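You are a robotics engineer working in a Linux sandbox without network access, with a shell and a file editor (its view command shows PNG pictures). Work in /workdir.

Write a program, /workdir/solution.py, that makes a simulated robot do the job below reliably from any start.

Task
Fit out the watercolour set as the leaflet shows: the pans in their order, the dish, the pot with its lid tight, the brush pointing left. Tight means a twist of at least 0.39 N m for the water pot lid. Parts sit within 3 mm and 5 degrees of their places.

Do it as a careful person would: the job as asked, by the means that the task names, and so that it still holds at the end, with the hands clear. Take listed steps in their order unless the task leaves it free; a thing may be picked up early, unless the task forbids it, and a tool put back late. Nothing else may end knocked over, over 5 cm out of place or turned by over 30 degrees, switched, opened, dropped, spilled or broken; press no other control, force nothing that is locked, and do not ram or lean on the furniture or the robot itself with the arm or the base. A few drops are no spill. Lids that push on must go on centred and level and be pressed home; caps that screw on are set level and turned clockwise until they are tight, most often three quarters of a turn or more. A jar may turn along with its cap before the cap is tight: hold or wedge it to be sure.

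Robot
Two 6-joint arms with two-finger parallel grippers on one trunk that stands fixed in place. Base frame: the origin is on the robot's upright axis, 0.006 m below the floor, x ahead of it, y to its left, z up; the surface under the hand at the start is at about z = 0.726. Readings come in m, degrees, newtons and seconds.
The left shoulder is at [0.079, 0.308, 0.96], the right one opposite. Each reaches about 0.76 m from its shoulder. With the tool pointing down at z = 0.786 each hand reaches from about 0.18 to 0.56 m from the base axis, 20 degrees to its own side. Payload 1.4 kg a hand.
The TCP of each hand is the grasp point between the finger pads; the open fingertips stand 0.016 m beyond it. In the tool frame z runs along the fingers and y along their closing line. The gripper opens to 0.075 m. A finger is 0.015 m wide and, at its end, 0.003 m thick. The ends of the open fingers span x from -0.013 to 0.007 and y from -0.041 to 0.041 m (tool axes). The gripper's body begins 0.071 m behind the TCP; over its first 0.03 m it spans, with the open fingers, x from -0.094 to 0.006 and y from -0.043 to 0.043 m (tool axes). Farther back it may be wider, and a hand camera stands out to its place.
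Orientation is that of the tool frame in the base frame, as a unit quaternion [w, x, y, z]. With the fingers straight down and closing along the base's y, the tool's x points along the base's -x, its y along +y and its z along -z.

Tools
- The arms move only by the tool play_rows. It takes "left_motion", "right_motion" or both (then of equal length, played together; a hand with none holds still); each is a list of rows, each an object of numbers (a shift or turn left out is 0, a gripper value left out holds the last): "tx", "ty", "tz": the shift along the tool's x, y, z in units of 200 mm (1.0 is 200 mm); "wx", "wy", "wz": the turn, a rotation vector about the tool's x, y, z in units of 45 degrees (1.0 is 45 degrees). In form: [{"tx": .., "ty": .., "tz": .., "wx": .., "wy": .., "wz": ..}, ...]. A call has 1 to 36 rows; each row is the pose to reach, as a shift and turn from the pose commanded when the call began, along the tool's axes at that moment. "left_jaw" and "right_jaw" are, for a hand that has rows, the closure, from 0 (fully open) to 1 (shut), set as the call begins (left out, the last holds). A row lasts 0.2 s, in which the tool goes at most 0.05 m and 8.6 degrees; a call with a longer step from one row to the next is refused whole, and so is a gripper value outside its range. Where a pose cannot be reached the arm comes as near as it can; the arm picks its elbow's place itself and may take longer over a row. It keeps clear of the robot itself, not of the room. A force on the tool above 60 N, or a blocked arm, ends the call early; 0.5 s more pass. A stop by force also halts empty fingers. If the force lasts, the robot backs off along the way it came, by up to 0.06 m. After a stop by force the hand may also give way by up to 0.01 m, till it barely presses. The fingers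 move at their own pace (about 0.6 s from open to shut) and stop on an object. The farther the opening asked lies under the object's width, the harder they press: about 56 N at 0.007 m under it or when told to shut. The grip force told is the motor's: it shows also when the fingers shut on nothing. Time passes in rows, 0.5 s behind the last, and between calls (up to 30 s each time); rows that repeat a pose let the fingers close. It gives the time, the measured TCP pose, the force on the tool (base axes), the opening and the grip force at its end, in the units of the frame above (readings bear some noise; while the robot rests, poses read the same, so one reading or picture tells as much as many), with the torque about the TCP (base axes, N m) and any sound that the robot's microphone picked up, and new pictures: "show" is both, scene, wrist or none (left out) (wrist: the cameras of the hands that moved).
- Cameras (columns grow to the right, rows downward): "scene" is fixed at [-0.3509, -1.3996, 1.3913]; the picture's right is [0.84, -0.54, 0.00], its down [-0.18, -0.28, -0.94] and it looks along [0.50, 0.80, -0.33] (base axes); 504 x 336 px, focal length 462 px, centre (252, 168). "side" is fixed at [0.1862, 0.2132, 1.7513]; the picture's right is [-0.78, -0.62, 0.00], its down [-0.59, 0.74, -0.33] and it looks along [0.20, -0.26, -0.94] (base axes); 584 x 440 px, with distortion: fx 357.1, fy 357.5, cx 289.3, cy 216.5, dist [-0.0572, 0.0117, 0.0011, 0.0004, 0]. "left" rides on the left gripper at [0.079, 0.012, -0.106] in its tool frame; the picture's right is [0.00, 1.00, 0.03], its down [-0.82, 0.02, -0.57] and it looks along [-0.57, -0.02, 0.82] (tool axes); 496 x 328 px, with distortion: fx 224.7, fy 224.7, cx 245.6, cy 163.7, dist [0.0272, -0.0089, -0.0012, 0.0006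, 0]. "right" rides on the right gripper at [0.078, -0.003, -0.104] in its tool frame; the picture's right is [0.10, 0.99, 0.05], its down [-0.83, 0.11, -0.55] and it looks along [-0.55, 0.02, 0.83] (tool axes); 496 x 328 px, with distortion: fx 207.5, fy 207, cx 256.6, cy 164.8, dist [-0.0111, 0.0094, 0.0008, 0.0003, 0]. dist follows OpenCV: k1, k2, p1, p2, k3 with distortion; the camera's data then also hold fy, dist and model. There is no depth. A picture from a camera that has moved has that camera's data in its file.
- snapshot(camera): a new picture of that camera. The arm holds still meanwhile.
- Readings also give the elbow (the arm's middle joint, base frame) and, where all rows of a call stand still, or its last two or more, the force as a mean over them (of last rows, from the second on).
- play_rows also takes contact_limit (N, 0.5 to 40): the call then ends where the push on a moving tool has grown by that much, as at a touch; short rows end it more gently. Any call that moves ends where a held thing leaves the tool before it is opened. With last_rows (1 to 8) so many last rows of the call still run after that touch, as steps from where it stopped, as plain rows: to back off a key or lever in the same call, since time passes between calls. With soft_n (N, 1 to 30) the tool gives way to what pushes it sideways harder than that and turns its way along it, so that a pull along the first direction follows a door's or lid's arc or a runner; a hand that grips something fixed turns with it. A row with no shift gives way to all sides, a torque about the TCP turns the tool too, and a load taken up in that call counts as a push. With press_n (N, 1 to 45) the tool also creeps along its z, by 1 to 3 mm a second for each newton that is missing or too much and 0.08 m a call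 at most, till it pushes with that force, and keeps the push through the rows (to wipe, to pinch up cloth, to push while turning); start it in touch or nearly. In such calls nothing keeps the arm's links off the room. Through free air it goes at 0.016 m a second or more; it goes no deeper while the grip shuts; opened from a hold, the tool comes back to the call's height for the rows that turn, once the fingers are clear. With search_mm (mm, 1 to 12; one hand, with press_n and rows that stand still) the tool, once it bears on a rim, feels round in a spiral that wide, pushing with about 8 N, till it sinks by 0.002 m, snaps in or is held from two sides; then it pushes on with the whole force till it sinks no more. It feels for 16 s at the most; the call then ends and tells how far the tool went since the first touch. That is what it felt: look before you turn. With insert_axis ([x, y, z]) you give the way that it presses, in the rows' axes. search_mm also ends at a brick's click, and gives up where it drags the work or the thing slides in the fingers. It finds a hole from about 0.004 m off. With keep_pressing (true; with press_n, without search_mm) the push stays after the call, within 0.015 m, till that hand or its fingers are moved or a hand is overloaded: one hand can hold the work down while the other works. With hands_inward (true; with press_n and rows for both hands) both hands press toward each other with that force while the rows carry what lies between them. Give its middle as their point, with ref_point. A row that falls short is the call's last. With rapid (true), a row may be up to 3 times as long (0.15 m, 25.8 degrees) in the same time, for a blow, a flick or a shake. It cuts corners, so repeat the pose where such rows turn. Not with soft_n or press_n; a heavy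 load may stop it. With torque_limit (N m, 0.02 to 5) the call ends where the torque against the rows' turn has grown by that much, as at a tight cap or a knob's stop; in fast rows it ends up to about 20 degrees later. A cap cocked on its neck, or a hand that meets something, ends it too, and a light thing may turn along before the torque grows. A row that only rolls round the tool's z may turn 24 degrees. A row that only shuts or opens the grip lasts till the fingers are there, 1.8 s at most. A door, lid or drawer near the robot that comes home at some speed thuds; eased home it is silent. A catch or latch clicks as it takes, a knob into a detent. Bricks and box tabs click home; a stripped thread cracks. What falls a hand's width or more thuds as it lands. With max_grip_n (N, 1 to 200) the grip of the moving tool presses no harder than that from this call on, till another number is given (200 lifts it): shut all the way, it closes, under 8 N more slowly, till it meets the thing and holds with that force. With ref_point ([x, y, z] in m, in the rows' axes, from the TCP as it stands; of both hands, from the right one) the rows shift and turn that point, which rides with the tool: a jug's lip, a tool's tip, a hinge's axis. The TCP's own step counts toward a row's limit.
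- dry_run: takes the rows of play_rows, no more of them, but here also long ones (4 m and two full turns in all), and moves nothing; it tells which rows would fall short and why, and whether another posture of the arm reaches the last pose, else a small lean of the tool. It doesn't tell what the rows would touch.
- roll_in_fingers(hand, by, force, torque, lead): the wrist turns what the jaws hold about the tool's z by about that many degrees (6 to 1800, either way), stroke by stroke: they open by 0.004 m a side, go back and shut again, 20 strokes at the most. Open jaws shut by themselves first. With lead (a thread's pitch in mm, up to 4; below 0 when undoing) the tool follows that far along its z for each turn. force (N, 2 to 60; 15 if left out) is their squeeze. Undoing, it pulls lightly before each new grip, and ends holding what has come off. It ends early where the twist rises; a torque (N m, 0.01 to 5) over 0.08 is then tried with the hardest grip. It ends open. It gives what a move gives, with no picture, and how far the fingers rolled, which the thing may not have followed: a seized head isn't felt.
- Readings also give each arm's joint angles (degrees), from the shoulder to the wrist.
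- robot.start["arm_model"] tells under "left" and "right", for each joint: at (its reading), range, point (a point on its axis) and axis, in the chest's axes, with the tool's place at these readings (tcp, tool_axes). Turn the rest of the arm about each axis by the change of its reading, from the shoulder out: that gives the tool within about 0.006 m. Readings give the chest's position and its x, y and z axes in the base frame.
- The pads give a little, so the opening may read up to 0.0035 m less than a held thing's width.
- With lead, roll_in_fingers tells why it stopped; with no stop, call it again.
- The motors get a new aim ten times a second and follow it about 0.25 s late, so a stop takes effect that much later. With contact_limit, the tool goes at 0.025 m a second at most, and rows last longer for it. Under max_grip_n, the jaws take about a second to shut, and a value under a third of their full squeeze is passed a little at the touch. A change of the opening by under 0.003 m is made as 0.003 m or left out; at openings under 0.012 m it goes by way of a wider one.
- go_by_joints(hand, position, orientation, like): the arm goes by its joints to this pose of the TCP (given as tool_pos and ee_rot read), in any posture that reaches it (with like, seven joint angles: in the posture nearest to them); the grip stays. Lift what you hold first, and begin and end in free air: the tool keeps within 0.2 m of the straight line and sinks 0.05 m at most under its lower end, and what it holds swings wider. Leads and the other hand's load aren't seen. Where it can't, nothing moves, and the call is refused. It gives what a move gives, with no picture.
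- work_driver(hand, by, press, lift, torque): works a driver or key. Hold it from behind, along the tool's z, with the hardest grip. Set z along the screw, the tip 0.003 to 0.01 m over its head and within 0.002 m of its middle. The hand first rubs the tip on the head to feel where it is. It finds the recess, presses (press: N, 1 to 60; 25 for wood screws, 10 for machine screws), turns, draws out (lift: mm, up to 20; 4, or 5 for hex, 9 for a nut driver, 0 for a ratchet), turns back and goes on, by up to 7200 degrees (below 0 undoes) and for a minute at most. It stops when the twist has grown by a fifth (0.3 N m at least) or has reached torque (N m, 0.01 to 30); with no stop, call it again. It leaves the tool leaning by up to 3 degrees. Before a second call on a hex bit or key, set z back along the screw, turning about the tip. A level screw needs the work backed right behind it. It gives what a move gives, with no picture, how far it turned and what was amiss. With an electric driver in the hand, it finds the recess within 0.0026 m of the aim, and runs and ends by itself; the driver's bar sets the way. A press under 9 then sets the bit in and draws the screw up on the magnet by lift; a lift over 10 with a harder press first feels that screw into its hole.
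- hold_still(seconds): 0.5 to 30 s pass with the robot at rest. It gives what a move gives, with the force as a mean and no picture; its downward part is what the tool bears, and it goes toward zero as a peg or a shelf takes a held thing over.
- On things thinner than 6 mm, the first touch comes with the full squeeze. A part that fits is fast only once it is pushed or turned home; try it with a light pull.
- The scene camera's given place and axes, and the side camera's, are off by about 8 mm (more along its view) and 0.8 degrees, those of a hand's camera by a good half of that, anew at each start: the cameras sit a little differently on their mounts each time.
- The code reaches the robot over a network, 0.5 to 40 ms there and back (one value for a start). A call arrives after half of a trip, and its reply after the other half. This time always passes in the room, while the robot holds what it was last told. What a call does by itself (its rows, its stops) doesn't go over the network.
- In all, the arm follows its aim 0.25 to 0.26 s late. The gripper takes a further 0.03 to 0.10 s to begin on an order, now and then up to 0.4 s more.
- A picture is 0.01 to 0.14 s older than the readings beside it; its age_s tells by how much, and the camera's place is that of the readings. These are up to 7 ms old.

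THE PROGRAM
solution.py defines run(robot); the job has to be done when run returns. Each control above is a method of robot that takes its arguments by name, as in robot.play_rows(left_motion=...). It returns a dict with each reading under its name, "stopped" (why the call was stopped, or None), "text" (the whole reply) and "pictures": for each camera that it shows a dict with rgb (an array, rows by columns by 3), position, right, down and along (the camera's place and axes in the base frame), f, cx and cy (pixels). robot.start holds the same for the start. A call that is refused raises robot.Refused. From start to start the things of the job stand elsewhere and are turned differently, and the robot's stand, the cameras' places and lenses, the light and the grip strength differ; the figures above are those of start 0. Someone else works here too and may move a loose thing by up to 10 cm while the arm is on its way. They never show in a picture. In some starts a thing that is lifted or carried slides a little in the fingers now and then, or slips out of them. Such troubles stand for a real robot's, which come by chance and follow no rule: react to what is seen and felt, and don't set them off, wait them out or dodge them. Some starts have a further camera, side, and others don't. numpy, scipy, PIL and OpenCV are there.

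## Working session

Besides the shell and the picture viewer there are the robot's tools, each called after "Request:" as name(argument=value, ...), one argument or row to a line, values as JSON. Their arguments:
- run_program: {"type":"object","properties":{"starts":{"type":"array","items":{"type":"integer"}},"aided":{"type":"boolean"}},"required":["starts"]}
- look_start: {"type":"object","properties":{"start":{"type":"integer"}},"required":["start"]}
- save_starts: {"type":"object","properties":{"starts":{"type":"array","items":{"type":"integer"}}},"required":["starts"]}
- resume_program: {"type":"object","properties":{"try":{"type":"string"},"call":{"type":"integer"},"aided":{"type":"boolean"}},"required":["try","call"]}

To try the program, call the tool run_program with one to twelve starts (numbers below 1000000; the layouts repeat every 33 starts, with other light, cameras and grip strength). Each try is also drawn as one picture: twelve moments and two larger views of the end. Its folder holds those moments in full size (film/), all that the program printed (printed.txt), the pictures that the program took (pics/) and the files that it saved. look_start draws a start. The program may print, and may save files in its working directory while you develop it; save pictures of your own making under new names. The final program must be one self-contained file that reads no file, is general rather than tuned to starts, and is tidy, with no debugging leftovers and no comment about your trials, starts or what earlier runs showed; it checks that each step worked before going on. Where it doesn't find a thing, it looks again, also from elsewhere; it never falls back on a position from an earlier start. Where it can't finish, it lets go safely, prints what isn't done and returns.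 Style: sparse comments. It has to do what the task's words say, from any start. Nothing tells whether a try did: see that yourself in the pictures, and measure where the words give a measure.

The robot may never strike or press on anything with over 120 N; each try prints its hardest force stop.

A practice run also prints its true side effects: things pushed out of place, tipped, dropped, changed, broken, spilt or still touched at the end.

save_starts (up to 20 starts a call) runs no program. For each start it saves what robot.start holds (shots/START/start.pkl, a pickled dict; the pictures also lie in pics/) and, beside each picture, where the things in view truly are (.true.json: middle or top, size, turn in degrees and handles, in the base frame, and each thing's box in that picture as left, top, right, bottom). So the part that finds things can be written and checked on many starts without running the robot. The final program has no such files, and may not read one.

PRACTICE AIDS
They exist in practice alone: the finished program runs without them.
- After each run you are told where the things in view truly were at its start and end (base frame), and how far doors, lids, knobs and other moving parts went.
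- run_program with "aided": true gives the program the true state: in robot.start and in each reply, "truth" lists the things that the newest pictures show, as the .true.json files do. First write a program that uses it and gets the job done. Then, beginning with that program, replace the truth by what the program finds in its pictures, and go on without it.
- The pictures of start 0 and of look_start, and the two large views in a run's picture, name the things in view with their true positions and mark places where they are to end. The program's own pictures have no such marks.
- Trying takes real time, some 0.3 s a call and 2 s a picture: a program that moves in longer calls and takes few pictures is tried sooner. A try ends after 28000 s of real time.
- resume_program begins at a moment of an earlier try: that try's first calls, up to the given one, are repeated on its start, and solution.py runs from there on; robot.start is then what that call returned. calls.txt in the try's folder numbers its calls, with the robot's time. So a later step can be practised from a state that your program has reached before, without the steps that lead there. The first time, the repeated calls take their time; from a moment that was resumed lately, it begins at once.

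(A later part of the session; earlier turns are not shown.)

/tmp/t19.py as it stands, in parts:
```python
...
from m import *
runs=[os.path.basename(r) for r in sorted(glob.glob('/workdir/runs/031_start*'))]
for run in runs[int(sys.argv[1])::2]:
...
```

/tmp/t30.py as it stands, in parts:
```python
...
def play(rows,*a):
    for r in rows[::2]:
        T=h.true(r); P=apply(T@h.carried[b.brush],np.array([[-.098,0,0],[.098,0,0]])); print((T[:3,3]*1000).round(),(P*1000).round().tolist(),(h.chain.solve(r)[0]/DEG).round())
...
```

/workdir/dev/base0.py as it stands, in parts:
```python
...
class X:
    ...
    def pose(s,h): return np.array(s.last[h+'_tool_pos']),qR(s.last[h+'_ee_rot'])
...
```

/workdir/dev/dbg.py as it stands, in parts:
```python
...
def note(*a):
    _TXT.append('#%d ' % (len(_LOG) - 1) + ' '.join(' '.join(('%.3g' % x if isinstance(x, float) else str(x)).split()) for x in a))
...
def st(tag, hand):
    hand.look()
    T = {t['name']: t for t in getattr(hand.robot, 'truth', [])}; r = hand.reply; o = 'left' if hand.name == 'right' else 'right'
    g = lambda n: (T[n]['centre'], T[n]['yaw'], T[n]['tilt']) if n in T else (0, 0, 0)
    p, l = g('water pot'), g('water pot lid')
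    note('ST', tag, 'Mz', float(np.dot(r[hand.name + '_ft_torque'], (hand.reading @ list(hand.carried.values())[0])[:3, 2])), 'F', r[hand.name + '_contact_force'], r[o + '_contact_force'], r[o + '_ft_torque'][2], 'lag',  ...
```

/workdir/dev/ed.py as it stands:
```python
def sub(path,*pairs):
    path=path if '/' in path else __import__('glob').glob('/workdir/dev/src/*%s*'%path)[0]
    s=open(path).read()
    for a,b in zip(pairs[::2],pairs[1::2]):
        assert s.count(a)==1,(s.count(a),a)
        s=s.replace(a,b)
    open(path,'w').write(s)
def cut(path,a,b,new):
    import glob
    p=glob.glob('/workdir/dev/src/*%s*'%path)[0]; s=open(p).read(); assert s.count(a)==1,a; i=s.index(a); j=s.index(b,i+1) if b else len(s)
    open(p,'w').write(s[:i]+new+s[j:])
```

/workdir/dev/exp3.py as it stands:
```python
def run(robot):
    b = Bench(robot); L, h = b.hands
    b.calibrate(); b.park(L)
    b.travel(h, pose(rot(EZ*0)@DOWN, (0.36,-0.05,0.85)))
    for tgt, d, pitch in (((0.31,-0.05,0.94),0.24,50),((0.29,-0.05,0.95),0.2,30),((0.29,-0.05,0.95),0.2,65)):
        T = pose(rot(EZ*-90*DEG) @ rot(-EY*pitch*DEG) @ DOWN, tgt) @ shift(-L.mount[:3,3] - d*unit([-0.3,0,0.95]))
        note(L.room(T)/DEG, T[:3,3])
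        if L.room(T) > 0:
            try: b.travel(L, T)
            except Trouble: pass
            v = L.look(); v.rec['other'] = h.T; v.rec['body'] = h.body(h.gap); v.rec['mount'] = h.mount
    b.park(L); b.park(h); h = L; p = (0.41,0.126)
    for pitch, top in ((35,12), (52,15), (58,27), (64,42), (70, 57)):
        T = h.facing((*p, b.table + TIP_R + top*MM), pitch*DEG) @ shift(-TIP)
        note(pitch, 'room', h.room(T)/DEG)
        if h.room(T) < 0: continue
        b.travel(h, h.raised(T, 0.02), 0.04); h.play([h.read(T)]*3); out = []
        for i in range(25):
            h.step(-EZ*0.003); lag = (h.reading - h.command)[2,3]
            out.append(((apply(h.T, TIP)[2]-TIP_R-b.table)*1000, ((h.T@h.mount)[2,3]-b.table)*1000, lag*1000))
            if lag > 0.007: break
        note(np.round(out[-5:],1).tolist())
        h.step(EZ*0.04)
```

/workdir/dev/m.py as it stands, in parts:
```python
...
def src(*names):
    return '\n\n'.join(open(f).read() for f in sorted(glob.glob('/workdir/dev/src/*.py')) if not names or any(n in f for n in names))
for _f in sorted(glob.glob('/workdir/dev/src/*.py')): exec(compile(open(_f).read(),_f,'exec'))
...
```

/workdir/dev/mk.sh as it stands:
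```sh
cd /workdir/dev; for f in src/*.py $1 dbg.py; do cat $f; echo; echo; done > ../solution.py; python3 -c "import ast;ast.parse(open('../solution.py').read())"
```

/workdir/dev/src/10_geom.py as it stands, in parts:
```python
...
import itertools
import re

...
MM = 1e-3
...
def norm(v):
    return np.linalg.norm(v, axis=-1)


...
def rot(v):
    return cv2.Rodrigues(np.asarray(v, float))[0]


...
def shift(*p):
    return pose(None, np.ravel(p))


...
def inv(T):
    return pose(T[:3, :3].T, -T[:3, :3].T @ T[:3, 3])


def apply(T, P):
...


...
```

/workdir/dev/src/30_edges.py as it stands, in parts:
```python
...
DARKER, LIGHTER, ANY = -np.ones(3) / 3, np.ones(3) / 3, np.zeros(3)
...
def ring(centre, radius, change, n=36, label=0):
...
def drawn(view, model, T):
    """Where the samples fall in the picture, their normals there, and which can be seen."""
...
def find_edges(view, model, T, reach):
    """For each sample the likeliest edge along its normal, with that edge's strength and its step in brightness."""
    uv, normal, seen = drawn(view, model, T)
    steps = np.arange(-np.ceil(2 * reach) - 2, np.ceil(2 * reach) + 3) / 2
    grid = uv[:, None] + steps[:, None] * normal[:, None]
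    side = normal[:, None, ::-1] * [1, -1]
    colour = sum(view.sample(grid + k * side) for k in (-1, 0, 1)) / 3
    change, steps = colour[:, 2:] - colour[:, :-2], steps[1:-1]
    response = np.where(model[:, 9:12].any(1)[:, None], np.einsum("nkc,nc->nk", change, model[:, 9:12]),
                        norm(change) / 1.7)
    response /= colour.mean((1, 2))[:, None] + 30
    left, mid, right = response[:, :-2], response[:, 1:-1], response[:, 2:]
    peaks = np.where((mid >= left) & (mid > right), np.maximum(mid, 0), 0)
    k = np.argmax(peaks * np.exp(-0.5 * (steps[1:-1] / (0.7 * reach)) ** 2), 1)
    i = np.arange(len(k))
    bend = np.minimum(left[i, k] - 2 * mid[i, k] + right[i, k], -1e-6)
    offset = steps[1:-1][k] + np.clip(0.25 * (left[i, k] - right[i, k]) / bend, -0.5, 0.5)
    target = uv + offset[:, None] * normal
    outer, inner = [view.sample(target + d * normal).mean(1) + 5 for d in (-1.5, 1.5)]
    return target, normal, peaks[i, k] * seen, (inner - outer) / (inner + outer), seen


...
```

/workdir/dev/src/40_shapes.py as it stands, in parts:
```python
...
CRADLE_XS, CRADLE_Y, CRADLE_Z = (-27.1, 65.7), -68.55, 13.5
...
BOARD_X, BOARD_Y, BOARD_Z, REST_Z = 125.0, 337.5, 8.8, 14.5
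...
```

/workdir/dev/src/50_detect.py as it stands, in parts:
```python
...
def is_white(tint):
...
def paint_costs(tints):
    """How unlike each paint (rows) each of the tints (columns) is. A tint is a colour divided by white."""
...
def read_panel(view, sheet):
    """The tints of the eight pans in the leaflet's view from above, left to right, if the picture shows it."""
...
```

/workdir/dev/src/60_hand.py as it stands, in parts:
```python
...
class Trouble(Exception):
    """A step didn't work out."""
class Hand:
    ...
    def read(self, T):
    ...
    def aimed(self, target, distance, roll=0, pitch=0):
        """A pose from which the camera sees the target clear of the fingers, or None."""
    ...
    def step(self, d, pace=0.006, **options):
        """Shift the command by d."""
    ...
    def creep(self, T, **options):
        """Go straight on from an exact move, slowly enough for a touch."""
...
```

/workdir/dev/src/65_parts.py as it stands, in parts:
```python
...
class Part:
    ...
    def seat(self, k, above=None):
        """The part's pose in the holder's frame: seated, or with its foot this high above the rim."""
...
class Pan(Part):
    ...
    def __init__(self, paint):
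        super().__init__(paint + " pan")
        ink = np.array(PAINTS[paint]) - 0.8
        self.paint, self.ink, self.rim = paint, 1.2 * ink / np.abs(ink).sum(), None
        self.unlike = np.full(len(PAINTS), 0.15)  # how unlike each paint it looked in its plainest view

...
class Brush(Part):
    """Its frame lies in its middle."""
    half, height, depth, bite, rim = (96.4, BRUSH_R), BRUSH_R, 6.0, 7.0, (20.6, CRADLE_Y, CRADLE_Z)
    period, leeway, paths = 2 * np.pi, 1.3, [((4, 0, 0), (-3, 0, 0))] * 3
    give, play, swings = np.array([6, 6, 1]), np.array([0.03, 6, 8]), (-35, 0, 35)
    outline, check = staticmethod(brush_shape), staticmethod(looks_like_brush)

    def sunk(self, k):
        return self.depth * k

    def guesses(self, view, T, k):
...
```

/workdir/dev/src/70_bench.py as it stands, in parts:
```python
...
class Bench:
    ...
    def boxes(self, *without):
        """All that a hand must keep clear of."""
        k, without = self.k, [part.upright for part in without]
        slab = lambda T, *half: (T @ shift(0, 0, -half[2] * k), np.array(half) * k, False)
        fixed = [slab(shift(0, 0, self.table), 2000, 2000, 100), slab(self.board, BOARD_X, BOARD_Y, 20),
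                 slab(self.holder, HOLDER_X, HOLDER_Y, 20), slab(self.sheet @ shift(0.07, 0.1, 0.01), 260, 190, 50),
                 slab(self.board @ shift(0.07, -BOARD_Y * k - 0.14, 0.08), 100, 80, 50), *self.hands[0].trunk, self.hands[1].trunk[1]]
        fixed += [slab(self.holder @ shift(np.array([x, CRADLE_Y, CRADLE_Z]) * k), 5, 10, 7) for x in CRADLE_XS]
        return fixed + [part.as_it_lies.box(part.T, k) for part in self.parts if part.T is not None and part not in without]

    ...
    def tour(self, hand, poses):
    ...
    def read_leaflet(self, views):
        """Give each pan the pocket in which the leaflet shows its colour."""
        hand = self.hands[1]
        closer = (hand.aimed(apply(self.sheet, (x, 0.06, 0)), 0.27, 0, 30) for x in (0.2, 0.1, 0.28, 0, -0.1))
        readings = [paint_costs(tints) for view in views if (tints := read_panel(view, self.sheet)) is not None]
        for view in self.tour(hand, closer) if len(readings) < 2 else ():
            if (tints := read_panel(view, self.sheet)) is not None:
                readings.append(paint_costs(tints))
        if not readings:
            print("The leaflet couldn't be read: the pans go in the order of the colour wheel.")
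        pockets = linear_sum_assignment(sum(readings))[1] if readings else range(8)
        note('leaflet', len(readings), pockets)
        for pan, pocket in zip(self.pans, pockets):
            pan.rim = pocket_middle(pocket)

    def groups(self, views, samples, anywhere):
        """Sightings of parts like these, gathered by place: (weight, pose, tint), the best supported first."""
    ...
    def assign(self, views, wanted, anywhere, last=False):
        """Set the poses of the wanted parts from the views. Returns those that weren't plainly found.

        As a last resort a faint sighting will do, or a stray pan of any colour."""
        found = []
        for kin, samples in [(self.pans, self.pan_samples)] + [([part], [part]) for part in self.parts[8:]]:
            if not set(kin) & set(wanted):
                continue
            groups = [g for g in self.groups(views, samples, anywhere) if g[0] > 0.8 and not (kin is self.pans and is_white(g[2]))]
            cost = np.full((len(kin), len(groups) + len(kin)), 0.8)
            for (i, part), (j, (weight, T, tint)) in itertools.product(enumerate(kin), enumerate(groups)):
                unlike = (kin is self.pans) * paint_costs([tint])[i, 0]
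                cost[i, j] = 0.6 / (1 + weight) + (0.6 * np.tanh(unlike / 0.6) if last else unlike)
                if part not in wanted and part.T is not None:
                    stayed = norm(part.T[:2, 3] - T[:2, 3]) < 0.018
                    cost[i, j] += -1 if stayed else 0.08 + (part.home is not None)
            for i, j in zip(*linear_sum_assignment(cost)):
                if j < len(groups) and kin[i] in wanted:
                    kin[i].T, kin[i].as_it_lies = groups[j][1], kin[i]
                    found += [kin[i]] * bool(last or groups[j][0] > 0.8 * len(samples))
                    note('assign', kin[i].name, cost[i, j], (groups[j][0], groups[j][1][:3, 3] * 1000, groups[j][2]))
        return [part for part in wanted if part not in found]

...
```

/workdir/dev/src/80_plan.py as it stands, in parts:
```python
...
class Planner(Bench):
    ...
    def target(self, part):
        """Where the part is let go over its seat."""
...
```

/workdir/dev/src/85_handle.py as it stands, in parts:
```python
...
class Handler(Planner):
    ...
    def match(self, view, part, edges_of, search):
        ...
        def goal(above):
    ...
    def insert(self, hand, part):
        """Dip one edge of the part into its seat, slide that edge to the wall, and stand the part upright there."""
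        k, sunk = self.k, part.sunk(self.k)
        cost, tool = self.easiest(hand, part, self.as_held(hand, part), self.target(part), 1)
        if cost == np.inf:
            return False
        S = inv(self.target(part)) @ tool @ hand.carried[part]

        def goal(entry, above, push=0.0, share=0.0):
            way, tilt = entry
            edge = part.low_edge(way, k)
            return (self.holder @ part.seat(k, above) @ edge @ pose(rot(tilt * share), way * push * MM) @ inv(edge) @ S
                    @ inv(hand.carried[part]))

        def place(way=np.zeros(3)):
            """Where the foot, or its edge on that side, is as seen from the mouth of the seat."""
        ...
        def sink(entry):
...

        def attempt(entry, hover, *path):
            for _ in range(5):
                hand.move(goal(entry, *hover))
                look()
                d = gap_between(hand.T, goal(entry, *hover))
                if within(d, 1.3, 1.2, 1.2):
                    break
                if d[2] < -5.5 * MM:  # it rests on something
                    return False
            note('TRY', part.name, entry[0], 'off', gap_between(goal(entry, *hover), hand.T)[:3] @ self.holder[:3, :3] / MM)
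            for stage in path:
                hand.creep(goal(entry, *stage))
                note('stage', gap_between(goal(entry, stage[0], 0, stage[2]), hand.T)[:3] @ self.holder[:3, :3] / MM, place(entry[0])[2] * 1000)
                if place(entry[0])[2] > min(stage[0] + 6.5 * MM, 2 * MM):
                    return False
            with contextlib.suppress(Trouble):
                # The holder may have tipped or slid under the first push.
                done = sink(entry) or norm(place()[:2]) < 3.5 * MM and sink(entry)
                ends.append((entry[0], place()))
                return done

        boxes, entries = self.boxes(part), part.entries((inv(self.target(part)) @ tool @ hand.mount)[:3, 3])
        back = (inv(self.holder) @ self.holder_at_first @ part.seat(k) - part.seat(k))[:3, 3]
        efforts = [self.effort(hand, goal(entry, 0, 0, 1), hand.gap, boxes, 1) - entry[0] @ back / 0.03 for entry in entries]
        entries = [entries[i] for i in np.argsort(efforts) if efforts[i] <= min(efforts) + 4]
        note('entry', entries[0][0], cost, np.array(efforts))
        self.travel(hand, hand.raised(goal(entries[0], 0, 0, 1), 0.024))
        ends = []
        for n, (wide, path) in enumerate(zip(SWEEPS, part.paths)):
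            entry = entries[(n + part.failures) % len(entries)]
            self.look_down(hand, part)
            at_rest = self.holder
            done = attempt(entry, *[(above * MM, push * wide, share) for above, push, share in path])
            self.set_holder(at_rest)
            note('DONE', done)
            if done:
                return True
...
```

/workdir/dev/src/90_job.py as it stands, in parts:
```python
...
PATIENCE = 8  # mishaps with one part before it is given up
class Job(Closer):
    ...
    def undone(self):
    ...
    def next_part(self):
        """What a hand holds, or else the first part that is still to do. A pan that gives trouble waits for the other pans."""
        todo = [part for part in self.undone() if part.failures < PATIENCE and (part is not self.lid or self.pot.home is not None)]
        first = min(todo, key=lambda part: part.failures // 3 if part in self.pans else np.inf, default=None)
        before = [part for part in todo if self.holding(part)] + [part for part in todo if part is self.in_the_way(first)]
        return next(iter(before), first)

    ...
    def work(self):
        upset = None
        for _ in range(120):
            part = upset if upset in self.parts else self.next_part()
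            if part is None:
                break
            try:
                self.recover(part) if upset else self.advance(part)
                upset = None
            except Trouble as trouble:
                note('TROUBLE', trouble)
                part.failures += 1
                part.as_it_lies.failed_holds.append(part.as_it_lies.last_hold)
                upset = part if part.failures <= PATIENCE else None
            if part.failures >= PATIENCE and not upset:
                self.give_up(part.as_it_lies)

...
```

```bash
cd /workdir/dev; cat src/20_kin.py src/50_detect.py
```

```text
# ---------------------------------------------------------------- kinematics

DOWN = np.diag([-1.0, 1.0, -1.0])


class Chain:
    """Base yaw, three parallel pitch joints, wrist yaw and wrist roll."""

    def __init__(self, model, chest):
        self.used = [i for i, a in enumerate(model["axis"]) if norm(a) > 0.5]
        pick = lambda key: np.array(model[key], float)[self.used]
        self.at, self.limits = pick("at") * DEG, pick("range") * DEG
        self.points, self.axes = apply(chest, pick("point")), unit(pick("axis") @ chest[:3, :3].T)
        self.tool = chest @ pose(squared(model["tool_axes"]).T, model["tcp"])
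        square = self.at.copy()
        square[4] = self.limits[4].mean()
        self.tool, self.points, self.axes = self.walk(square)
        self.at = square
        a, p = self.axes, self.points
        self.wrist = p[4] + a[4] * np.dot(p[5] - p[4], a[4])
        self.wrist_in_tool = apply(inv(self.tool), self.wrist)
        self.outward = np.cross(a[1], EZ)
        self.base = p[0]

    def walk(self, q):
        T, points, axes = np.eye(4), [], []
        for p, a, d in zip(self.points, self.axes, q - self.at):
            points.append(apply(T, p))
            axes.append(T[:3, :3] @ a)
            R = rot(a * d)
            T = T @ pose(R, p - R @ p)
        return T @ self.tool, np.array(points), np.array(axes)

    def solve(self, T):
        """Joint angles for the pose, and the room (radians) to the nearest limit; below 0 it is out of reach."""
        a, p = self.axes, self.points
        wrist = apply(T, self.wrist_in_tool) - p[0]
        yaw = wrap(np.arctan2(wrist[1], wrist[0]) - np.arctan2(self.outward[1], self.outward[0]))
        back = rot(-yaw * EZ)
        frame = np.column_stack([self.outward, a[1], EZ])
        flat = lambda v: complex(v @ frame[:, 0], -v @ EZ)
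        R = back @ T[:3, :3] @ self.tool[:3, :3].T
        v = R @ a[5]
        d5 = np.arcsin(np.clip(v @ a[1], -1, 1)) * np.sign(np.cross(a[4], a[5]) @ a[1])
        pitch = np.angle(flat(v) / flat(a[5]))
        rest = rot(-a[4] * d5) @ rot(-a[1] * pitch) @ R @ a[4]
        d6 = np.arctan2(np.cross(a[4], rest) @ a[5], a[4] @ rest)
        goal = flat(back @ wrist + p[0] - p[1]) - flat(self.wrist - p[3]) * np.exp(1j * pitch)
        upper, fore = flat(p[2] - p[1]), flat(p[3] - p[2])
        stretch = (abs(goal) ** 2 - abs(upper) ** 2 - abs(fore) ** 2) / (2 * abs(upper) * abs(fore))
        bend = np.arccos(np.clip(stretch, -1, 0.995))
        d3 = bend - np.angle(fore / upper)
        d2 = np.angle(goal / (upper + fore * np.exp(1j * d3)))
        q = self.at + np.array([yaw * np.sign(a[0][2]), d2, d3, pitch - d2 - d3, d5, d6])
        q[[0, 3, 5]] = wrap(q[[0, 3, 5]])
        room = min(np.min(q - self.limits[:, 0]), np.min(self.limits[:, 1] - q))
        return q, min(room, 1.5 * (0.99 - stretch))

    def nearest(self, T, more=0):
        """The pose with the joints turned on by more, as far as they go."""
        return self.walk(np.clip(self.solve(T)[0] + more, *self.limits.T))[0]
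# ---------------------------------------------------------------- finding things

TABLE_X, TABLE_Y = np.arange(0.05, 0.9, 6 * MM), np.arange(-0.7, 0.7, 6 * MM)


def redness(image):
    return np.log((image[..., 0] + 8) / (image[..., 1] + 8))


def refine_holder(view, T, k, shape):
    """Pull the outline onto the picture from far off, then try the inner edges both ways round."""
    def outline(eye):
        model = holder_shape(eye, k)
        model = model[(model[:, 12] == 21) | (model[:, 12] == 20) & ~model[:, 9:12].any(1)]
        model[:, 9:12] = (0.55, -1.0, 0.0)
        return model

    loose = spread(30, 5)
    T = fit_pose(view, outline, T, loose / 4, reaches=(14, 10, 7, 5)).T
    fits = [fit_pose(view, shape, T @ turn(EZ * a), loose, 8 * MM, reaches=(4, 3, 3, 2, 1.5)) for a in (0, np.pi)]
    return max(fits, key=lambda fit: fit.support)


def whole_holder(fit, seats=(8, 9)):
    """The empty round seats have to agree, or the fit could be a pocket off."""
    if fit.support < 0.68 or fit.count < 150:
        return False
    model, _, error, trust = fit.data
    return all(np.sum((model[:, 12] == seat) & (np.abs(error) < 0.9) & (trust > 0.3)) >= 12 for seat in seats)


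def find_slabs(evidence, z, half, least=0.22):
    """Poses of a rectangle that covers the evidence, one for each direction, the best first."""
    cell = TABLE_X[1] - TABLE_X[0]
    n = int(norm(half) / cell) + 6
    X, Y = np.meshgrid(*[np.arange(-n, n + 1) * cell] * 2)
    found = []
    for a in np.arange(-90, 90, 4) * DEG:
        out = np.maximum(np.abs(X * np.cos(a) + Y * np.sin(a)) - half[0], np.abs(Y * np.cos(a) - X * np.sin(a)) - half[1])
        kernel = (out < 0) - 1.0 * ((out > 8 * MM) & (out < 32 * MM))
        score = cv2.filter2D(evidence.astype(np.float32), -1, kernel.astype(np.float32), borderType=cv2.BORDER_CONSTANT)
        i, j = np.unravel_index(score.argmax(), score.shape)
        found.append((score[i, j] / np.abs(kernel).sum(), pose(rot(EZ * a), (TABLE_X[j], TABLE_Y[i], z))))
    return [T for score, T in sorted(found, key=lambda f: -f[0]) if score > least]


def find_holder(view, z, k, shape, seats):
    image, valid = view.plan(shift(0, 0, z), TABLE_X, TABLE_Y)
    if valid.sum() < 500:
        return None
    red, light = redness(image), image.mean(2)
    pale = np.median(red[valid & (light >= np.percentile(light[valid], 92))])
    brown = np.clip((red - np.clip(pale, -0.05, 0.12) - 0.11) / 0.08, -1, 1) * valid
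    fits = (refine_holder(view, T, k, shape) for T in find_slabs(brown, z, np.array([HOLDER_X, HOLDER_Y]) * k)[:3])
    return next((fit for fit in fits if whole_holder(fit, seats)), None)


def find_board(views, z, k):
    """It is warmer and lighter than the table around it."""
    votes, count = 0, 0
    for view in views:
        image, valid = view.plan(shift(0, 0, z), TABLE_X, TABLE_Y)
        warm = (redness(image) + 0.4 * np.log(image[..., 0] + 8)) * valid
        around = cv2.blur(warm, (15, 15)) / (cv2.blur(valid * 1.0, (15, 15)) + 1e-6)
        votes, count = votes + valid * np.tanh((warm - around) / 0.1), count + valid
    return next(iter(find_slabs(votes / (count + 1), z, np.array([BOARD_X, BOARD_Y]) * k, 0.1)), None)


def board_rays(view, board, k):
    """A few lines of sight (camera axes) that graze the board's edges, each with its edge sample."""
    fit = fit_pose(view, lambda eye: board_shape(eye, k), board, np.r_[[6 * MM] * 3, [0.6 * DEG] * 3],
                   reaches=(12, 8, 5, 3, 2))
    if fit.count < 15:
        return []
    model, target, error, trust = fit.data
    out = []
    for inward in (EX, -EX, EY, -EY):
        good = np.flatnonzero((model[:, 6:9] @ inward > 0.5) & (np.abs(error) < 0.6) & (trust > 0.6))
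        for i in good[[1, -2]] if len(good) > 9 else ():
            out.append((view.rays(target[i]) @ view.T[:3, :3], model[i, :3] / k, model[i, 3:6]))
    return out


def spots(view, model, plane, xs, ys, yaws, least, count):
    """The best places of a flat edge model in the picture laid onto a plane."""
    image, valid = view.plan(plane, xs, ys)
    change, cell = model[0, 9:12], xs[1] - xs[0]
    grey = cv2.GaussianBlur(image @ change.astype(np.float32), (0, 0), 0.7)
    level = cv2.blur(image.mean(2), (7, 7)) + 30
    gx, gy = [cv2.Sobel(grey, cv2.CV_32F, *d) / 8 / level * valid for d in ((1, 0), (0, 1))]
    size = np.sqrt(gx * gx + gy * gy + 0.012 ** 2)
    pad = int(norm(model[:, :2]).max() / cell) + 2
    maps = [np.pad(cv2.dilate(np.maximum((gx * float(np.cos(a)) + gy * float(np.sin(a))) / size, 0) ** 4, None), pad)
            for a in np.arange(24) * 15 * DEG]
    rows = model[::max(1, len(model) // 32)]
    best, best_yaw = np.zeros((2,) + grey.shape, np.float32)
    for yaw in yaws:
        R, score = rot(EZ * yaw), np.zeros_like(best)
        for row in rows:
            x, y = np.rint(R[:2] @ row[:3] / cell).astype(int) + pad
            normal = R @ row[6:9] * np.sign(row[9:12] @ change)
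            score += maps[round(np.arctan2(normal[1], normal[0]) / (15 * DEG)) % 24][y:y + len(ys), x:x + len(xs)]
        best_yaw[score > best] = yaw
        best = np.maximum(best, score)
    peaks = np.argwhere((best >= cv2.dilate(best, np.ones((15, 15)))) & (best > least * len(rows)))
    return [plane @ pose(rot(EZ * best_yaw[i, j]), (xs[j], ys[i], 0))
            for i, j in sorted(peaks, key=lambda p: -best[tuple(p)])[:count]]


def colours_at(view, T, points):
    uv = view.project(apply(T, points[:, :3]))
    return view.sample(uv)[view.sees(uv) | (view.sees(uv).sum() < 9)]


def looks_like_pan(view, T, k):
    paint = colours_at(view, T, rectangle((0, 0, 0), 6, 13, ANY, 3) * k)
    rim = colours_at(view, T, rectangle((0, 0, 0), PAN_X - 0.5, PAN_Y - 0.5, ANY, 3) * k).min(1)
    return paint.std(0).mean() < 0.05 * view.white and np.percentile(rim, 65) > 0.5 * view.white


def looks_like_dish(view, T, k):
    glaze = colours_at(view, T, np.vstack([ring((0, 0, 0), r, ANY, 16) for r in (6, 15, 24)]) * k)
    return np.percentile(glaze.min(1), 15) > 0.4 * view.white and np.median(glaze.min(1) / glaze.max(1)) > 0.74


def is_white(tint):
    return tint.min() > max(0.76 * tint.max(), 0.55)


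def is_teal(red, green, blue):
    return min(green, blue) > 1.25 * red + 4 and 0.65 < (blue + 3) / (green + 3) < 1.5


def looks_like_pot(view, T, k):
    return is_teal(*np.median(colours_at(view, T, np.vstack([ring((0, 0, z), 10, ANY, 16) for z in (0, -20)]) * k), 0))


def looks_like_lid(view, T, k):
    top = colours_at(view, T, np.vstack([ring((0, 0, 0), r, ANY, 16) for r in (6, 15)]) * k)
    return top.std(0).mean() < 0.05 * view.white and np.ptp(top.mean(0)) < 0.3 * top.mean() + 6


def looks_like_brush(view, T, k):
    handle, hair = [colours_at(view, T, line(a * EX, b * EX, EY, ANY, 1.5) * k) for a, b in ((-28, 80), (-84, -68))]
    hair = np.median(hair, 0)
    return np.percentile(redness(handle), 20) > max(0.25, redness(hair)) and hair.mean() < 0.55 * view.white


PAINTS = {"yellow": (1.0, 0.92, 0.38), "orange": (0.98, 0.62, 0.3), "red": (0.88, 0.22, 0.24),
          "purple": (0.6, 0.28, 0.74), "blue": (0.22, 0.4, 0.82), "green": (0.3, 0.7, 0.35),
          "brown": (0.58, 0.34, 0.23), "black": (0.25, 0.25, 0.25)}


def paint_costs(tints):
    """How unlike each paint (rows) each of the tints (columns) is. A tint is a colour divided by white."""
    def features(c):
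        chroma = c - c.mean(1, keepdims=True)
        return np.hstack([chroma / (norm(chroma)[:, None] + 0.08), c])
    return norm(features(np.array(list(PAINTS.values())))[:, None] - features(np.array(tints))) ** 2


def tint_of(view, T, k):
    paint = np.median(colours_at(view, T, rectangle((0, 0, 0), 6, 13, ANY, 3) * k), 0)
    return paint / view.hand.white


def sightings(view, part, ground, k, possible):
    """Fits of all that looks like this part, standing on ground of about that height."""
    middle = view.on_plane((view.c[0], 0.4 * view.h), ground + max(part.height, 12) * k)
    span = np.arange(-180, 181) * np.clip(norm(middle - view.T[:3, 3]) / 200, 0.8 * MM, 1.6 * MM)
    flat = part.outline(EZ, k)
    yaws = np.arange(0, part.period, 3.5 / max(part.half)) if part.period else [0.0]
    found = []
    for T in spots(view, flat[flat[:, 12] == 0], shift(middle), span, span, yaws, 0.45, part.tries):
        if not possible(view, T[:3, 3]):
            continue
        fits = [fit_pose(view, lambda eye: part.outline(eye, k), start, spread(8, np.array([7, 7, 10])),
                         max(max(part.half) / 4, part.vague) * k) for start in part.guesses(view, T, k)]
        fit = max((fit for fit in fits if part.check(view, fit.T, k)), key=lambda fit: fit.count, default=Fit(T))
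        whole = min(len(flat), len(part.outline(apply(inv(fit.T), view.T[:3, 3]), k)))
        if fit.count > 0.62 * whole and fit.support > 0.72 and fit.least > part.plain:
            found.append(fit)
    return found


def read_panel(view, sheet):
    """The tints of the eight pans in the leaflet's view from above, left to right, if the picture shows it."""
    xs, ys = np.arange(-0.3, 0.42, 2.5 * MM), np.arange(-0.03, 0.3, 2.5 * MM)
    for k in (0.36 * MM, 0.33 * MM, 0.39 * MM):
        frame = scaled(rectangle((0, 0, 0), HOLDER_X, HOLDER_Y, DARKER, 9, 0, 6), k)
        for T in spots(view, frame, sheet, xs, ys, np.array([-4, 0, 4]) * DEG, 0.55, 4):
            fit = fit_pose(view, lambda eye: frame, T, np.r_[[20 * MM] * 3, [8 * DEG] * 3], reaches=(5, 3, 2, 1.5))
            pans = np.array([pocket_middle(i) for i in range(8)])
            uv = view.project(apply(fit.T, np.vstack([pans, [(*DISH_SEAT, 0), (*POT_SEAT, 0), (0, 0, 0)]]) * k))
            light = view.sample(uv).mean(1)
            if fit.count > 0.8 * len(frame) and view.sees(uv).all() and light[8] > 1.6 * max(light[9:]):
                return np.mean([colours_at(view, fit.T, (pans + y * EY) * k) for y in (-8, 0, 8)], 0) / light[8]
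    return None
```

```bash
cd /workdir/dev; grep -h " leaflet " ../runs/0[23]*/notes.txt | awk '{print $3}' | sort -n | uniq -c | tr '\n' ';'; echo; grep -h " leaflet " ../runs/0[23]*/notes.txt | cut -d[ -f2 | sort | uniq -c; grep -l Traceback ../runs/0[23]*/notes.txt; grep -h "Stopped early" ../runs/0[23]*/printed.txt | sort | uniq -c; R=$(cd ../runs; ls -d 032_*); python3 /tmp/t34.py $R 2>&1 | cut -c1-170 | head -30
```

```text
      1 0;      3 6;      5 7;      3 8;      2 9;      6 10;      1 12;      7 13;     15 14;      8 15;     12 16;      1 17;      4 18;      1 20;      2 21;
      1 #39 leaflet 0 range(0, 8)
     70 0 1 2 3 4 5 6 7]
      1 Stopped early: the holder wasn't found again
109 #67 orang l p10 w43 (1 1) off -0 1 -3 -3 -2 -2 0 2 0 est -0.8 -1.7 0.6 r-1 1 -0 true 0.7 -2.4 11 t1/0 y0 
109 #164 lid l p28 w44 (0 -1) off -1 -0 -2 -2 0 1 0 est 3.2 -2.4 0.5 r-1 -0 -0 true 2.7 -2.7 46 t1/0 y-78 
109 #169 lid l p28 w44 (0 -1) off -0 0 -3 -2 0 1 -2 -2 est 2.5 -2.6 -0.0 r-1 -0 -1 true 2.7 -2.7 46 t0/0 y-78 
114 #130 dish r p20 w53 (1 -1) off 0 -0 -4 -4 -4 -3 -3 -2 est 0.1 -0.5 -2.1 r0 0 0 true 1.3 -0.4 10 t0/0 y39 
114 #134 dish r p20 w53 (1 -1) off 0 -1 -4 -4 -4 -3 -3 est 0.7 -3.5 -1.2 r-0 -0 1 true 1.3 -0.4 10 t0/0 y39 
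114 #137 dish r p20 w53 (1 -1) off -0 -0 -4 -4 -3 -3 -3 -3 est 0.4 -3.5 -1.6 r-0 -0 1 true 0.3 -1.4 10 t0/0 y39 
116 #123 green r p10 w41 (1 -1) off -0 0 -2 -1 0 -1 0 0 est 5.9 -4.2 0.1 r-0 -1 0 true 6.0 -4.2 10 t1/0 y0 
116 #129 green r p10 w41 (1 1) off -1 0 -2 -2 -4 -5 -3 -3 est -6.0 -0.3 0.9 r-2 4 -2 true 0.5 0.3 7 t0/0 y0 
116 #135 green r p10 w41 (-1 -1) off 0 -1 -2 -2 -3 -1 0 1 est 1.0 -0.6 0.2 r-0 -0 0 true 2.2 -0.8 10 t1/0 y1 
116 #206 lid r p10 w41 (0 -1) off -0 -1 -3 -2 -1 0 est 3.6 2.1 -0.1 r0 -1 0 true 3.7 1.3 43 t1/0 y65 
70 #162 lid r p10 w43 (1 1) off -1 1 -2 -2 -1 -1 0 est 0.6 -2.9 -0.0 r-0 0 -0 true 0.4 -2.6 45 t1/0 y49 
84 #111 green l p10 w40 (-1 1) off -1 -1 -3 -4 -3 -3 -1 1 1 est 0.2 0.6 1.3 r-1 -0 -0 true 1.1 0.9 11 t0/0 y0 
84 #237 close r p0 w41 (-1 -0) off -0 0 -2 -6 -9 -5 -5 -5 est 0.6 0.7 -4.2 r0 -1 0 true -0.2 1.0 23 t1/0 y-58 
84 #241 close r p0 w41 (-1 -0) off 0 -0 -1 -6 -8 -5 -6 -4 est 0.1 1.0 -3.9 r0 -1 0 true -0.2 1.0 23 t1/0 y-57 
84 #246 close r p0 w41 (-1 -0) off 0 -0 -2 -6 -9 -5 -5 -4 est -0.2 1.0 -4.0 r0 -0 0 true -0.2 1.0 23 t0/0 y-58 
85 #62 orang l p10 w43 (-1 -1) off -1 0 -2 -4 -4 -5 -3 -1 0 est -0.8 1.9 -0.2 r1 0 -0 true 0.6 1.9 10 t1/0 y-1 
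```

```bash
cd /workdir/dev; mkdir -p /tmp/sv; sed -i 's/031_start/032_start/' /tmp/t19.py; (python3 /tmp/t19.py 0 & python3 /tmp/t19.py 1; wait) 2>&1 | cut -c1-200; grep -l " leaflet 0" ../runs/0[23]*/notes.txt; grep -l "Stopped early" ../runs/0[23]*/printed.txt; for r in 114 116 84 85 70; do echo == $r; awk '/plan brush/{f=1} f' ../runs/032_start$r/notes.txt | grep -E "TRY|stage|DONE|sink|HOME brush" | cut -c1-60 | tr '\n' ';' | cut -c1-700; echo; done
```

```text
32114 -86 r 0.54 -1.0/-1.6 H-1.3/-1.6 H-0.9/-1.6
32 70 82 r 0.83 -0.0/-0.2 H-0.3/-0.2 H-0.5/-0.2
32 85 -4 r 0.78 -0.4/-1.3 H-0.8/-1.3 H-1.3/-1.3
32109 15 l 0.64 3.0/0.3 2.8/0.3 2.2/0.3 1.0/0.3 H-7.1/-0.4 H1.6/-0.4 H1.5/-0.4
32116 30 r 0.72 3.0/1.4 1.0/0.2 H1.9/-0.3 H-0.0/-1.7 H-1.4/-1.7
32 84 -6 r 0.87 3.6/2.9 0.6/-1.1 H-0.3/-0.7 H-0.5/-0.7
../runs/022_start9/notes.txt
../runs/029_start8/printed.txt
== 114
#224 TRY brush [0. 0. 0.] off [-1.26 -0.03 -0.72];#224 stage [-0.7 0.92 -0.32] -3.26;#224 sink -3.26 -4.74;#224 sink -4.74 -4.74;#225 DONE True;#226 HOME brush 1.36 0.685 0.179 [-1.33 0.71 0.23];#239 HOME brush 1.76 1.12 0.131 [-0.92 -0.76 -1.72];

== 116
#314 TRY brush [0. 0. 0.] off [0.43 0.88 0.3 ];#314 stage [2.42 1.05 0.08] -2.92;#314 sink -2.92 -6.35;#315 sink -6.1 -6.19;#316 DONE False;#318 TRY brush [0. 0. 0.] off [ 0.2 -1.24 0.49];#318 stage [1.61 0.06 1.24] -1.77;#318 sink -1.77 -4.02;#318 sink -4.02 -4.42;#319 DONE True;#320 HOME brush 2.3 2.85 1.01 [ 1.85 -2.27 -2.19];#327 TRY brush [0. 0. 0.] off [ 0.69 0.32 -0.86];#327 stage [0.66 0.34 1.79] -1.23;#327 sink -1.23 -1.84;#328 sink -0.492 -0.694;#329 DONE False;#332 TRY brush [0. 0. 0.] off [ 0.4 -0.51 -0.16];#332 stage [ 0.53 -0.24 1.58] -1.41;#332 sink -1.41 -3.15;#332 sink -3.15 -3.37;#333 DONE True;#334 HOME brush 1.32 1.23 0.564 [-0.01 0.75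 -1.64];#346 HOME brush 3.43 0.369 0.

== 84
#273 TRY brush [0. 0. 0.] off [0.09 0.27 0.83];#273 stage [1.7 0.64 1.39] -1.62;#273 sink -1.62 -3.44;#273 sink -3.44 -3.64;#274 sink -3.4 -4.13;#275 DONE False;#281 TRY brush [0. 0. 0.] off [1.93 0.28 1.45];#281 stage [-1.16 -0.24 -0.18] -3.18;#281 sink -3.18 -4.8;#282 DONE True;#283 HOME brush 2.61 0.603 0.427 [-0.28 2.55 -0.8 ];#295 HOME brush 2.27 0.472 0.334 [-0.53 -1.83 -1.33];

== 85
#198 TRY brush [0. 0. 0.] off [-1.05 0.46 -0.43];#198 stage [-0.36 0.35 -0.5 ] -3.5;#198 sink -3.5 -6.88;#199 DONE True;#200 HOME brush 2.24 0.532 1.33 [-0.8 1.77 -1.25];#212 HOME brush 3.26 0.29 0.358 [-1.31 -2.47 -1.7 ];

== 70
#213 TRY brush [0. 0. 0.] off [-0.2 0.14 -0.06];#213 stage [-0.41 0.13 -0.07] -3.09;#213 sink -3.09 -5.77;#214 DONE True;#215 HOME brush 0.634 0.278 0.0674 [-0.31 -0.09 -0.61];#227 HOME brush 2.55 2.75 0.534 [-0.53 -3.28 -1.74];
```

```bash
cd /workdir/dev; cat > /tmp/e1.py <<'EOF'
import sys; sys.path.insert(0,'/workdir/dev')
from ed import *
sub('85_','''            return (self.holder @ part.seat(k, above) @ edge @ pose(rot(tilt * share), way * push * MM) @ inv(edge) @ S
                    @ inv(hand.carried[part]))''','''            return (self.holder @ shift(-drift) @ part.seat(k, above) @ edge @ pose(rot(tilt * share), way * push * MM)
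                    @ inv(edge) @ S @ inv(hand.carried[part]))''')
sub('85_','''        S = inv(self.target(part)) @ tool @ hand.carried[part]
''','''        S, drift, ends = inv(self.target(part)) @ tool @ hand.carried[part], np.zeros(3), []
''')
sub('85_','''        ends = []
''','')
sub('85_','''        def attempt(entry, hover, *path):''','''        def stir(entry):
            """Move a round part that sticks in the mouth of its seat about, under a light push."""
            before = place()[2]
            for aside in ring((0, 0, 0), 3 * MM, ANY, 6)[:, :3]:
                if place()[2] > before - 1.8 * MM:
                    hand.creep(shift(aside) @ goal(entry, max(before - 4 * MM, -sunk - 0.7 * MM)))

        def attempt(entry, hover, *path):''')
sub('85_','''                # The holder may have tipped or slid under the first push.
                done = sink(entry) or norm(place()[:2]) < 3.5 * MM and sink(entry)
                ends.append((entry[0], place()))
''','''                done = sink(entry)
                # The holder may have tipped or slid under the first push.
                if not done and norm(place()[:2]) < 3.5 * MM:
                    if not part.period and place()[2] < -MM:
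                        note('STIR')
                        stir(entry)
                    done = sink(entry)
                ends.append((entry[0], place()))
                if part is self.brush:  # its cradle doesn't guide it lengthwise
                    drift[0] += 0.6 * np.clip(place()[0], -3 * MM, 3 * MM)
''')
sub('65_','(20.6, CRADLE_Y, CRADLE_Z)','(21.0, CRADLE_Y, CRADLE_Z)')
sub('70_','''        hand = self.hands[1]
        closer = (hand.aimed(apply(self.sheet, (x, 0.06, 0)), 0.27, 0, 30) for x in (0.2, 0.1, 0.28, 0, -0.1))
        readings = [paint_costs(tints) for view in views if (tints := read_panel(view, self.sheet)) is not None]
        for view in self.tour(hand, closer) if len(readings) < 2 else ():
            if (tints := read_panel(view, self.sheet)) is not None:
                readings.append(paint_costs(tints))
        if not readings:
            print("The leaflet couldn't be read: the pans go in the order of the colour wheel.")
        pockets = linear_sum_assignment(sum(readings))[1] if readings else range(8)
        note('leaflet', len(readings), pockets)
        for pan, pocket in zip(self.pans, pockets):
''','''        def read(views):
            return [paint_costs(tints) for view in views if (tints := read_panel(view, self.sheet)) is not None]

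        readings, aims = read(views), [apply(self.sheet, (x, 0.06, 0)) for x in (0.28, 0.2, 0.1, 0, -0.1)]
        for distance, hand in itertools.product((0.27, 0.36), self.hands[::-1]):
            if len(readings) < 2:
                readings += read(self.tour(hand, [hand.aimed(p, distance, 0, 30) for p in aims]))
        if not readings:
            raise Trouble("the leaflet couldn't be read")
        note('leaflet', len(readings), linear_sum_assignment(sum(readings))[1])
        for pan, pocket in zip(self.pans, linear_sum_assignment(sum(readings))[1]):
''')
EOF
python3 /tmp/e1.py; sed -i 's/^    hand.look()$/    pass/' dbg.py; grep -n -A2 "^def st" dbg.py | cut -c1-80
cat > final.py <<'EOF'
import glob, re, ast, sys
out = []
for f in sorted(glob.glob('/workdir/dev/src/*.py')):
    lines = [l for l in open(f).read().rstrip('\n').split('\n') if not re.match(r"\s*(note|st)\(", l) and "; note(" not in l and l != 'import re']
    out.append('\n'.join(lines))
s = open('/workdir/dev/head.txt').read() + '\n\n\n'.join(out) + '\n'
s = s.replace("            except Trouble as trouble:\n                part.failures", "            except Trouble:\n                part.failures")
ast.parse(s)
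open(sys.argv[1], 'w').write(s)
EOF
cat > head.txt <<'EOF'
"""Fits out the watercolour set: the pans in the leaflet's order, the dish, the pot with its lid tight, the brush.

The hand cameras find everything by fitting edge models, and many views of the holder calibrate both arms.
Each part is guided into its seat by sight and checked there; after a mishap it is looked for and taken anew.
"""

EOF
python3 final.py /tmp/fin.py; wc /tmp/fin.py
cat > lint.py <<'EOF'
import ast, sys, builtins, re, symtable
s = open(sys.argv[1]).read(); t = ast.parse(s)
loads = {n.id for n in ast.walk(t) if isinstance(n, ast.Name) and isinstance(n.ctx, ast.Load)}
attrs = {n.attr for n in ast.walk(t) if isinstance(n, ast.Attribute) and isinstance(n.ctx, ast.Load)}
top = symtable.symtable(s, 'x', 'exec')
defined = {x.get_name() for x in top.get_symbols() if x.is_assigned() or x.is_imported() or x.is_namespace()}
print('unused top', sorted(defined - loads))
def walk(tb):
    for x in tb.get_symbols():
        if x.is_global() and x.get_name() not in defined and not hasattr(builtins, x.get_name()): print('undefined', tb.get_name(), x.get_name())
    for c in tb.get_children(): walk(c)
walk(top)
for c in [n for n in ast.walk(t) if isinstance(n, ast.ClassDef)]:
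    for n in c.body:
        names = [n.name] if isinstance(n, ast.FunctionDef) else [x.id for x in ast.walk(n) if isinstance(x, ast.Name) and isinstance(x.ctx, ast.Store)]
        for x in names:
            if x not in attrs and not x.startswith('__'): print('unused member', c.name, x)
print('attrs never read', {n.attr for n in ast.walk(t) if isinstance(n, ast.Attribute) and isinstance(n.ctx, ast.Store)} - attrs)
for f in [n for n in ast.walk(t) if isinstance(n, ast.FunctionDef)]:
    l = {n.id for n in ast.walk(f) if isinstance(n, ast.Name) and isinstance(n.ctx, ast.Load)}
    st = {n.id for n in ast.walk(f) if isinstance(n, ast.Name) and isinstance(n.ctx, ast.Store)} | {a.arg for a in f.args.args} | {h.name for h in ast.walk(f) if isinstance(h, ast.ExceptHandler) and h.name}
    if f.args.kwarg: st.add(f.args.kwarg.arg)
    u = st - l - {'_', 'self'}
    if u: print('unused local', f.name, u)
print('long', [(i + 1, len(l)) for i, l in enumerate(s.split('\n')) if len(l) > 130])
EOF
python3 lint.py /tmp/fin.py; grep -n "options" /tmp/fin.py | cut -c1-140
```

```text
52:def st(tag, hand):
53-    pass
54-    T = {t['name']: t for t in getattr(hand.robot, 'truth', [])}; r = hand.re
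  2378  15344 116591 /tmp/fin.py
unused top ['run']
attrs never read {'paint'}
unused local sweep {'seen'}
unused local board_shape {'eye'}
unused local guesses {'k', 'view'}
unused local entries {'sight'}
unused local outline {'eye'}
unused local entries {'sight'}
unused local guesses {'k', 'view'}
long [(1449, 134), (1631, 131), (2309, 131)]
918:    def play(self, reads, opening=None, **options):
924:            options[self.name + "_jaw"] = float(np.clip(1 - opening / OPEN, 0, 1))
929:            self.reply = self.robot.play_rows(**{self.name + "_motion": rows}, **options)
970:    def step(self, d, pace=0.006, **options):
973:        self.play(self.between(self.command, goal, pace) + [goal], **options)
978:    def move(self, T, **options):
983:        self.play(rows, **options)
987:    def creep(self, T, **options):
992:        self.play([self.command_for(A) for A in path + [T]], **options)
994:    def set_jaw(self, opening, rows=3, **options):
995:        self.play([self.command] * rows, opening, **options)
```

```bash
cd /workdir/dev; sed -n '1449p;1631p;2309p' /tmp/fin.py; cat > /tmp/e2.py <<'EOF'
import sys; sys.path.insert(0,'/workdir/dev')
from ed import *
sub('65_','self.paint, self.ink, self.rim = paint, 1.2','self.ink, self.rim = 1.2')
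sub('30_','''    uv, normal, seen = drawn(view, model, T)
    near =''','''    uv, normal, _ = drawn(view, model, T)
    near =''')
sub('60_','def step(self, d, pace=0.006, **options):','def step(self, d, pace=0.006):','pace) + [goal], **options)','pace) + [goal])',
 'def move(self, T, **options):','def move(self, T, opening=None):','self.play(rows, **options)','self.play(rows, opening)',
 'def creep(self, T, **options):','def creep(self, T, opening=None):','path + [T]], **options)','path + [T]], opening)')
sub('70_','''                 slab(self.board @ shift(0.07, -BOARD_Y * k - 0.14, 0.08), 100, 80, 50), *self.hands[0].trunk, self.hands[1].trunk[1]]''',
'''                 slab(self.board @ shift(0.07, -BOARD_Y * k - 0.14, 0.08), 100, 80, 50),
                 *self.hands[0].trunk, self.hands[1].trunk[1]]''',
'''            groups = [g for g in self.groups(views, samples, anywhere) if g[0] > 0.8 and not (kin is self.pans and is_white(g[2]))]''',
'''            groups = [g for g in self.groups(views, samples, anywhere)
                      if g[0] > 0.8 and not (kin is self.pans and is_white(g[2]))]''')
sub('90_','''        todo = [part for part in self.undone() if part.failures < PATIENCE and (part is not self.lid or self.pot.home is not None)]''',
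'''        todo = [part for part in self.undone()
                if part.failures < PATIENCE and (part is not self.lid or self.pot.home is not None)]''')
EOF
python3 /tmp/e2.py; grep -n "\.move(\|\.creep(\|go(\|\.step(" src/*.py | grep "=" | cut -c1-150; python3 final.py /tmp/fin.py; python3 lint.py /tmp/fin.py | grep -v "unused local"; sh mk.sh exp10.py; cd ..; python3 -c "import solution"
```

```text
                 slab(self.board @ shift(0.07, -BOARD_Y * k - 0.14, 0.08), 100, 80, 50), *self.hands[0].trunk, self.hands[1].trunk[1]]
            groups = [g for g in self.groups(views, samples, anywhere) if g[0] > 0.8 and not (kin is self.pans and is_white(g[2]))]
        todo = [part for part in self.undone() if part.failures < PATIENCE and (part is not self.lid or self.pot.home is not None)]
src/85_handle.py:131:                go(goal(above), opening=grip.opening)
unused top ['run']
attrs never read set()
long []
```

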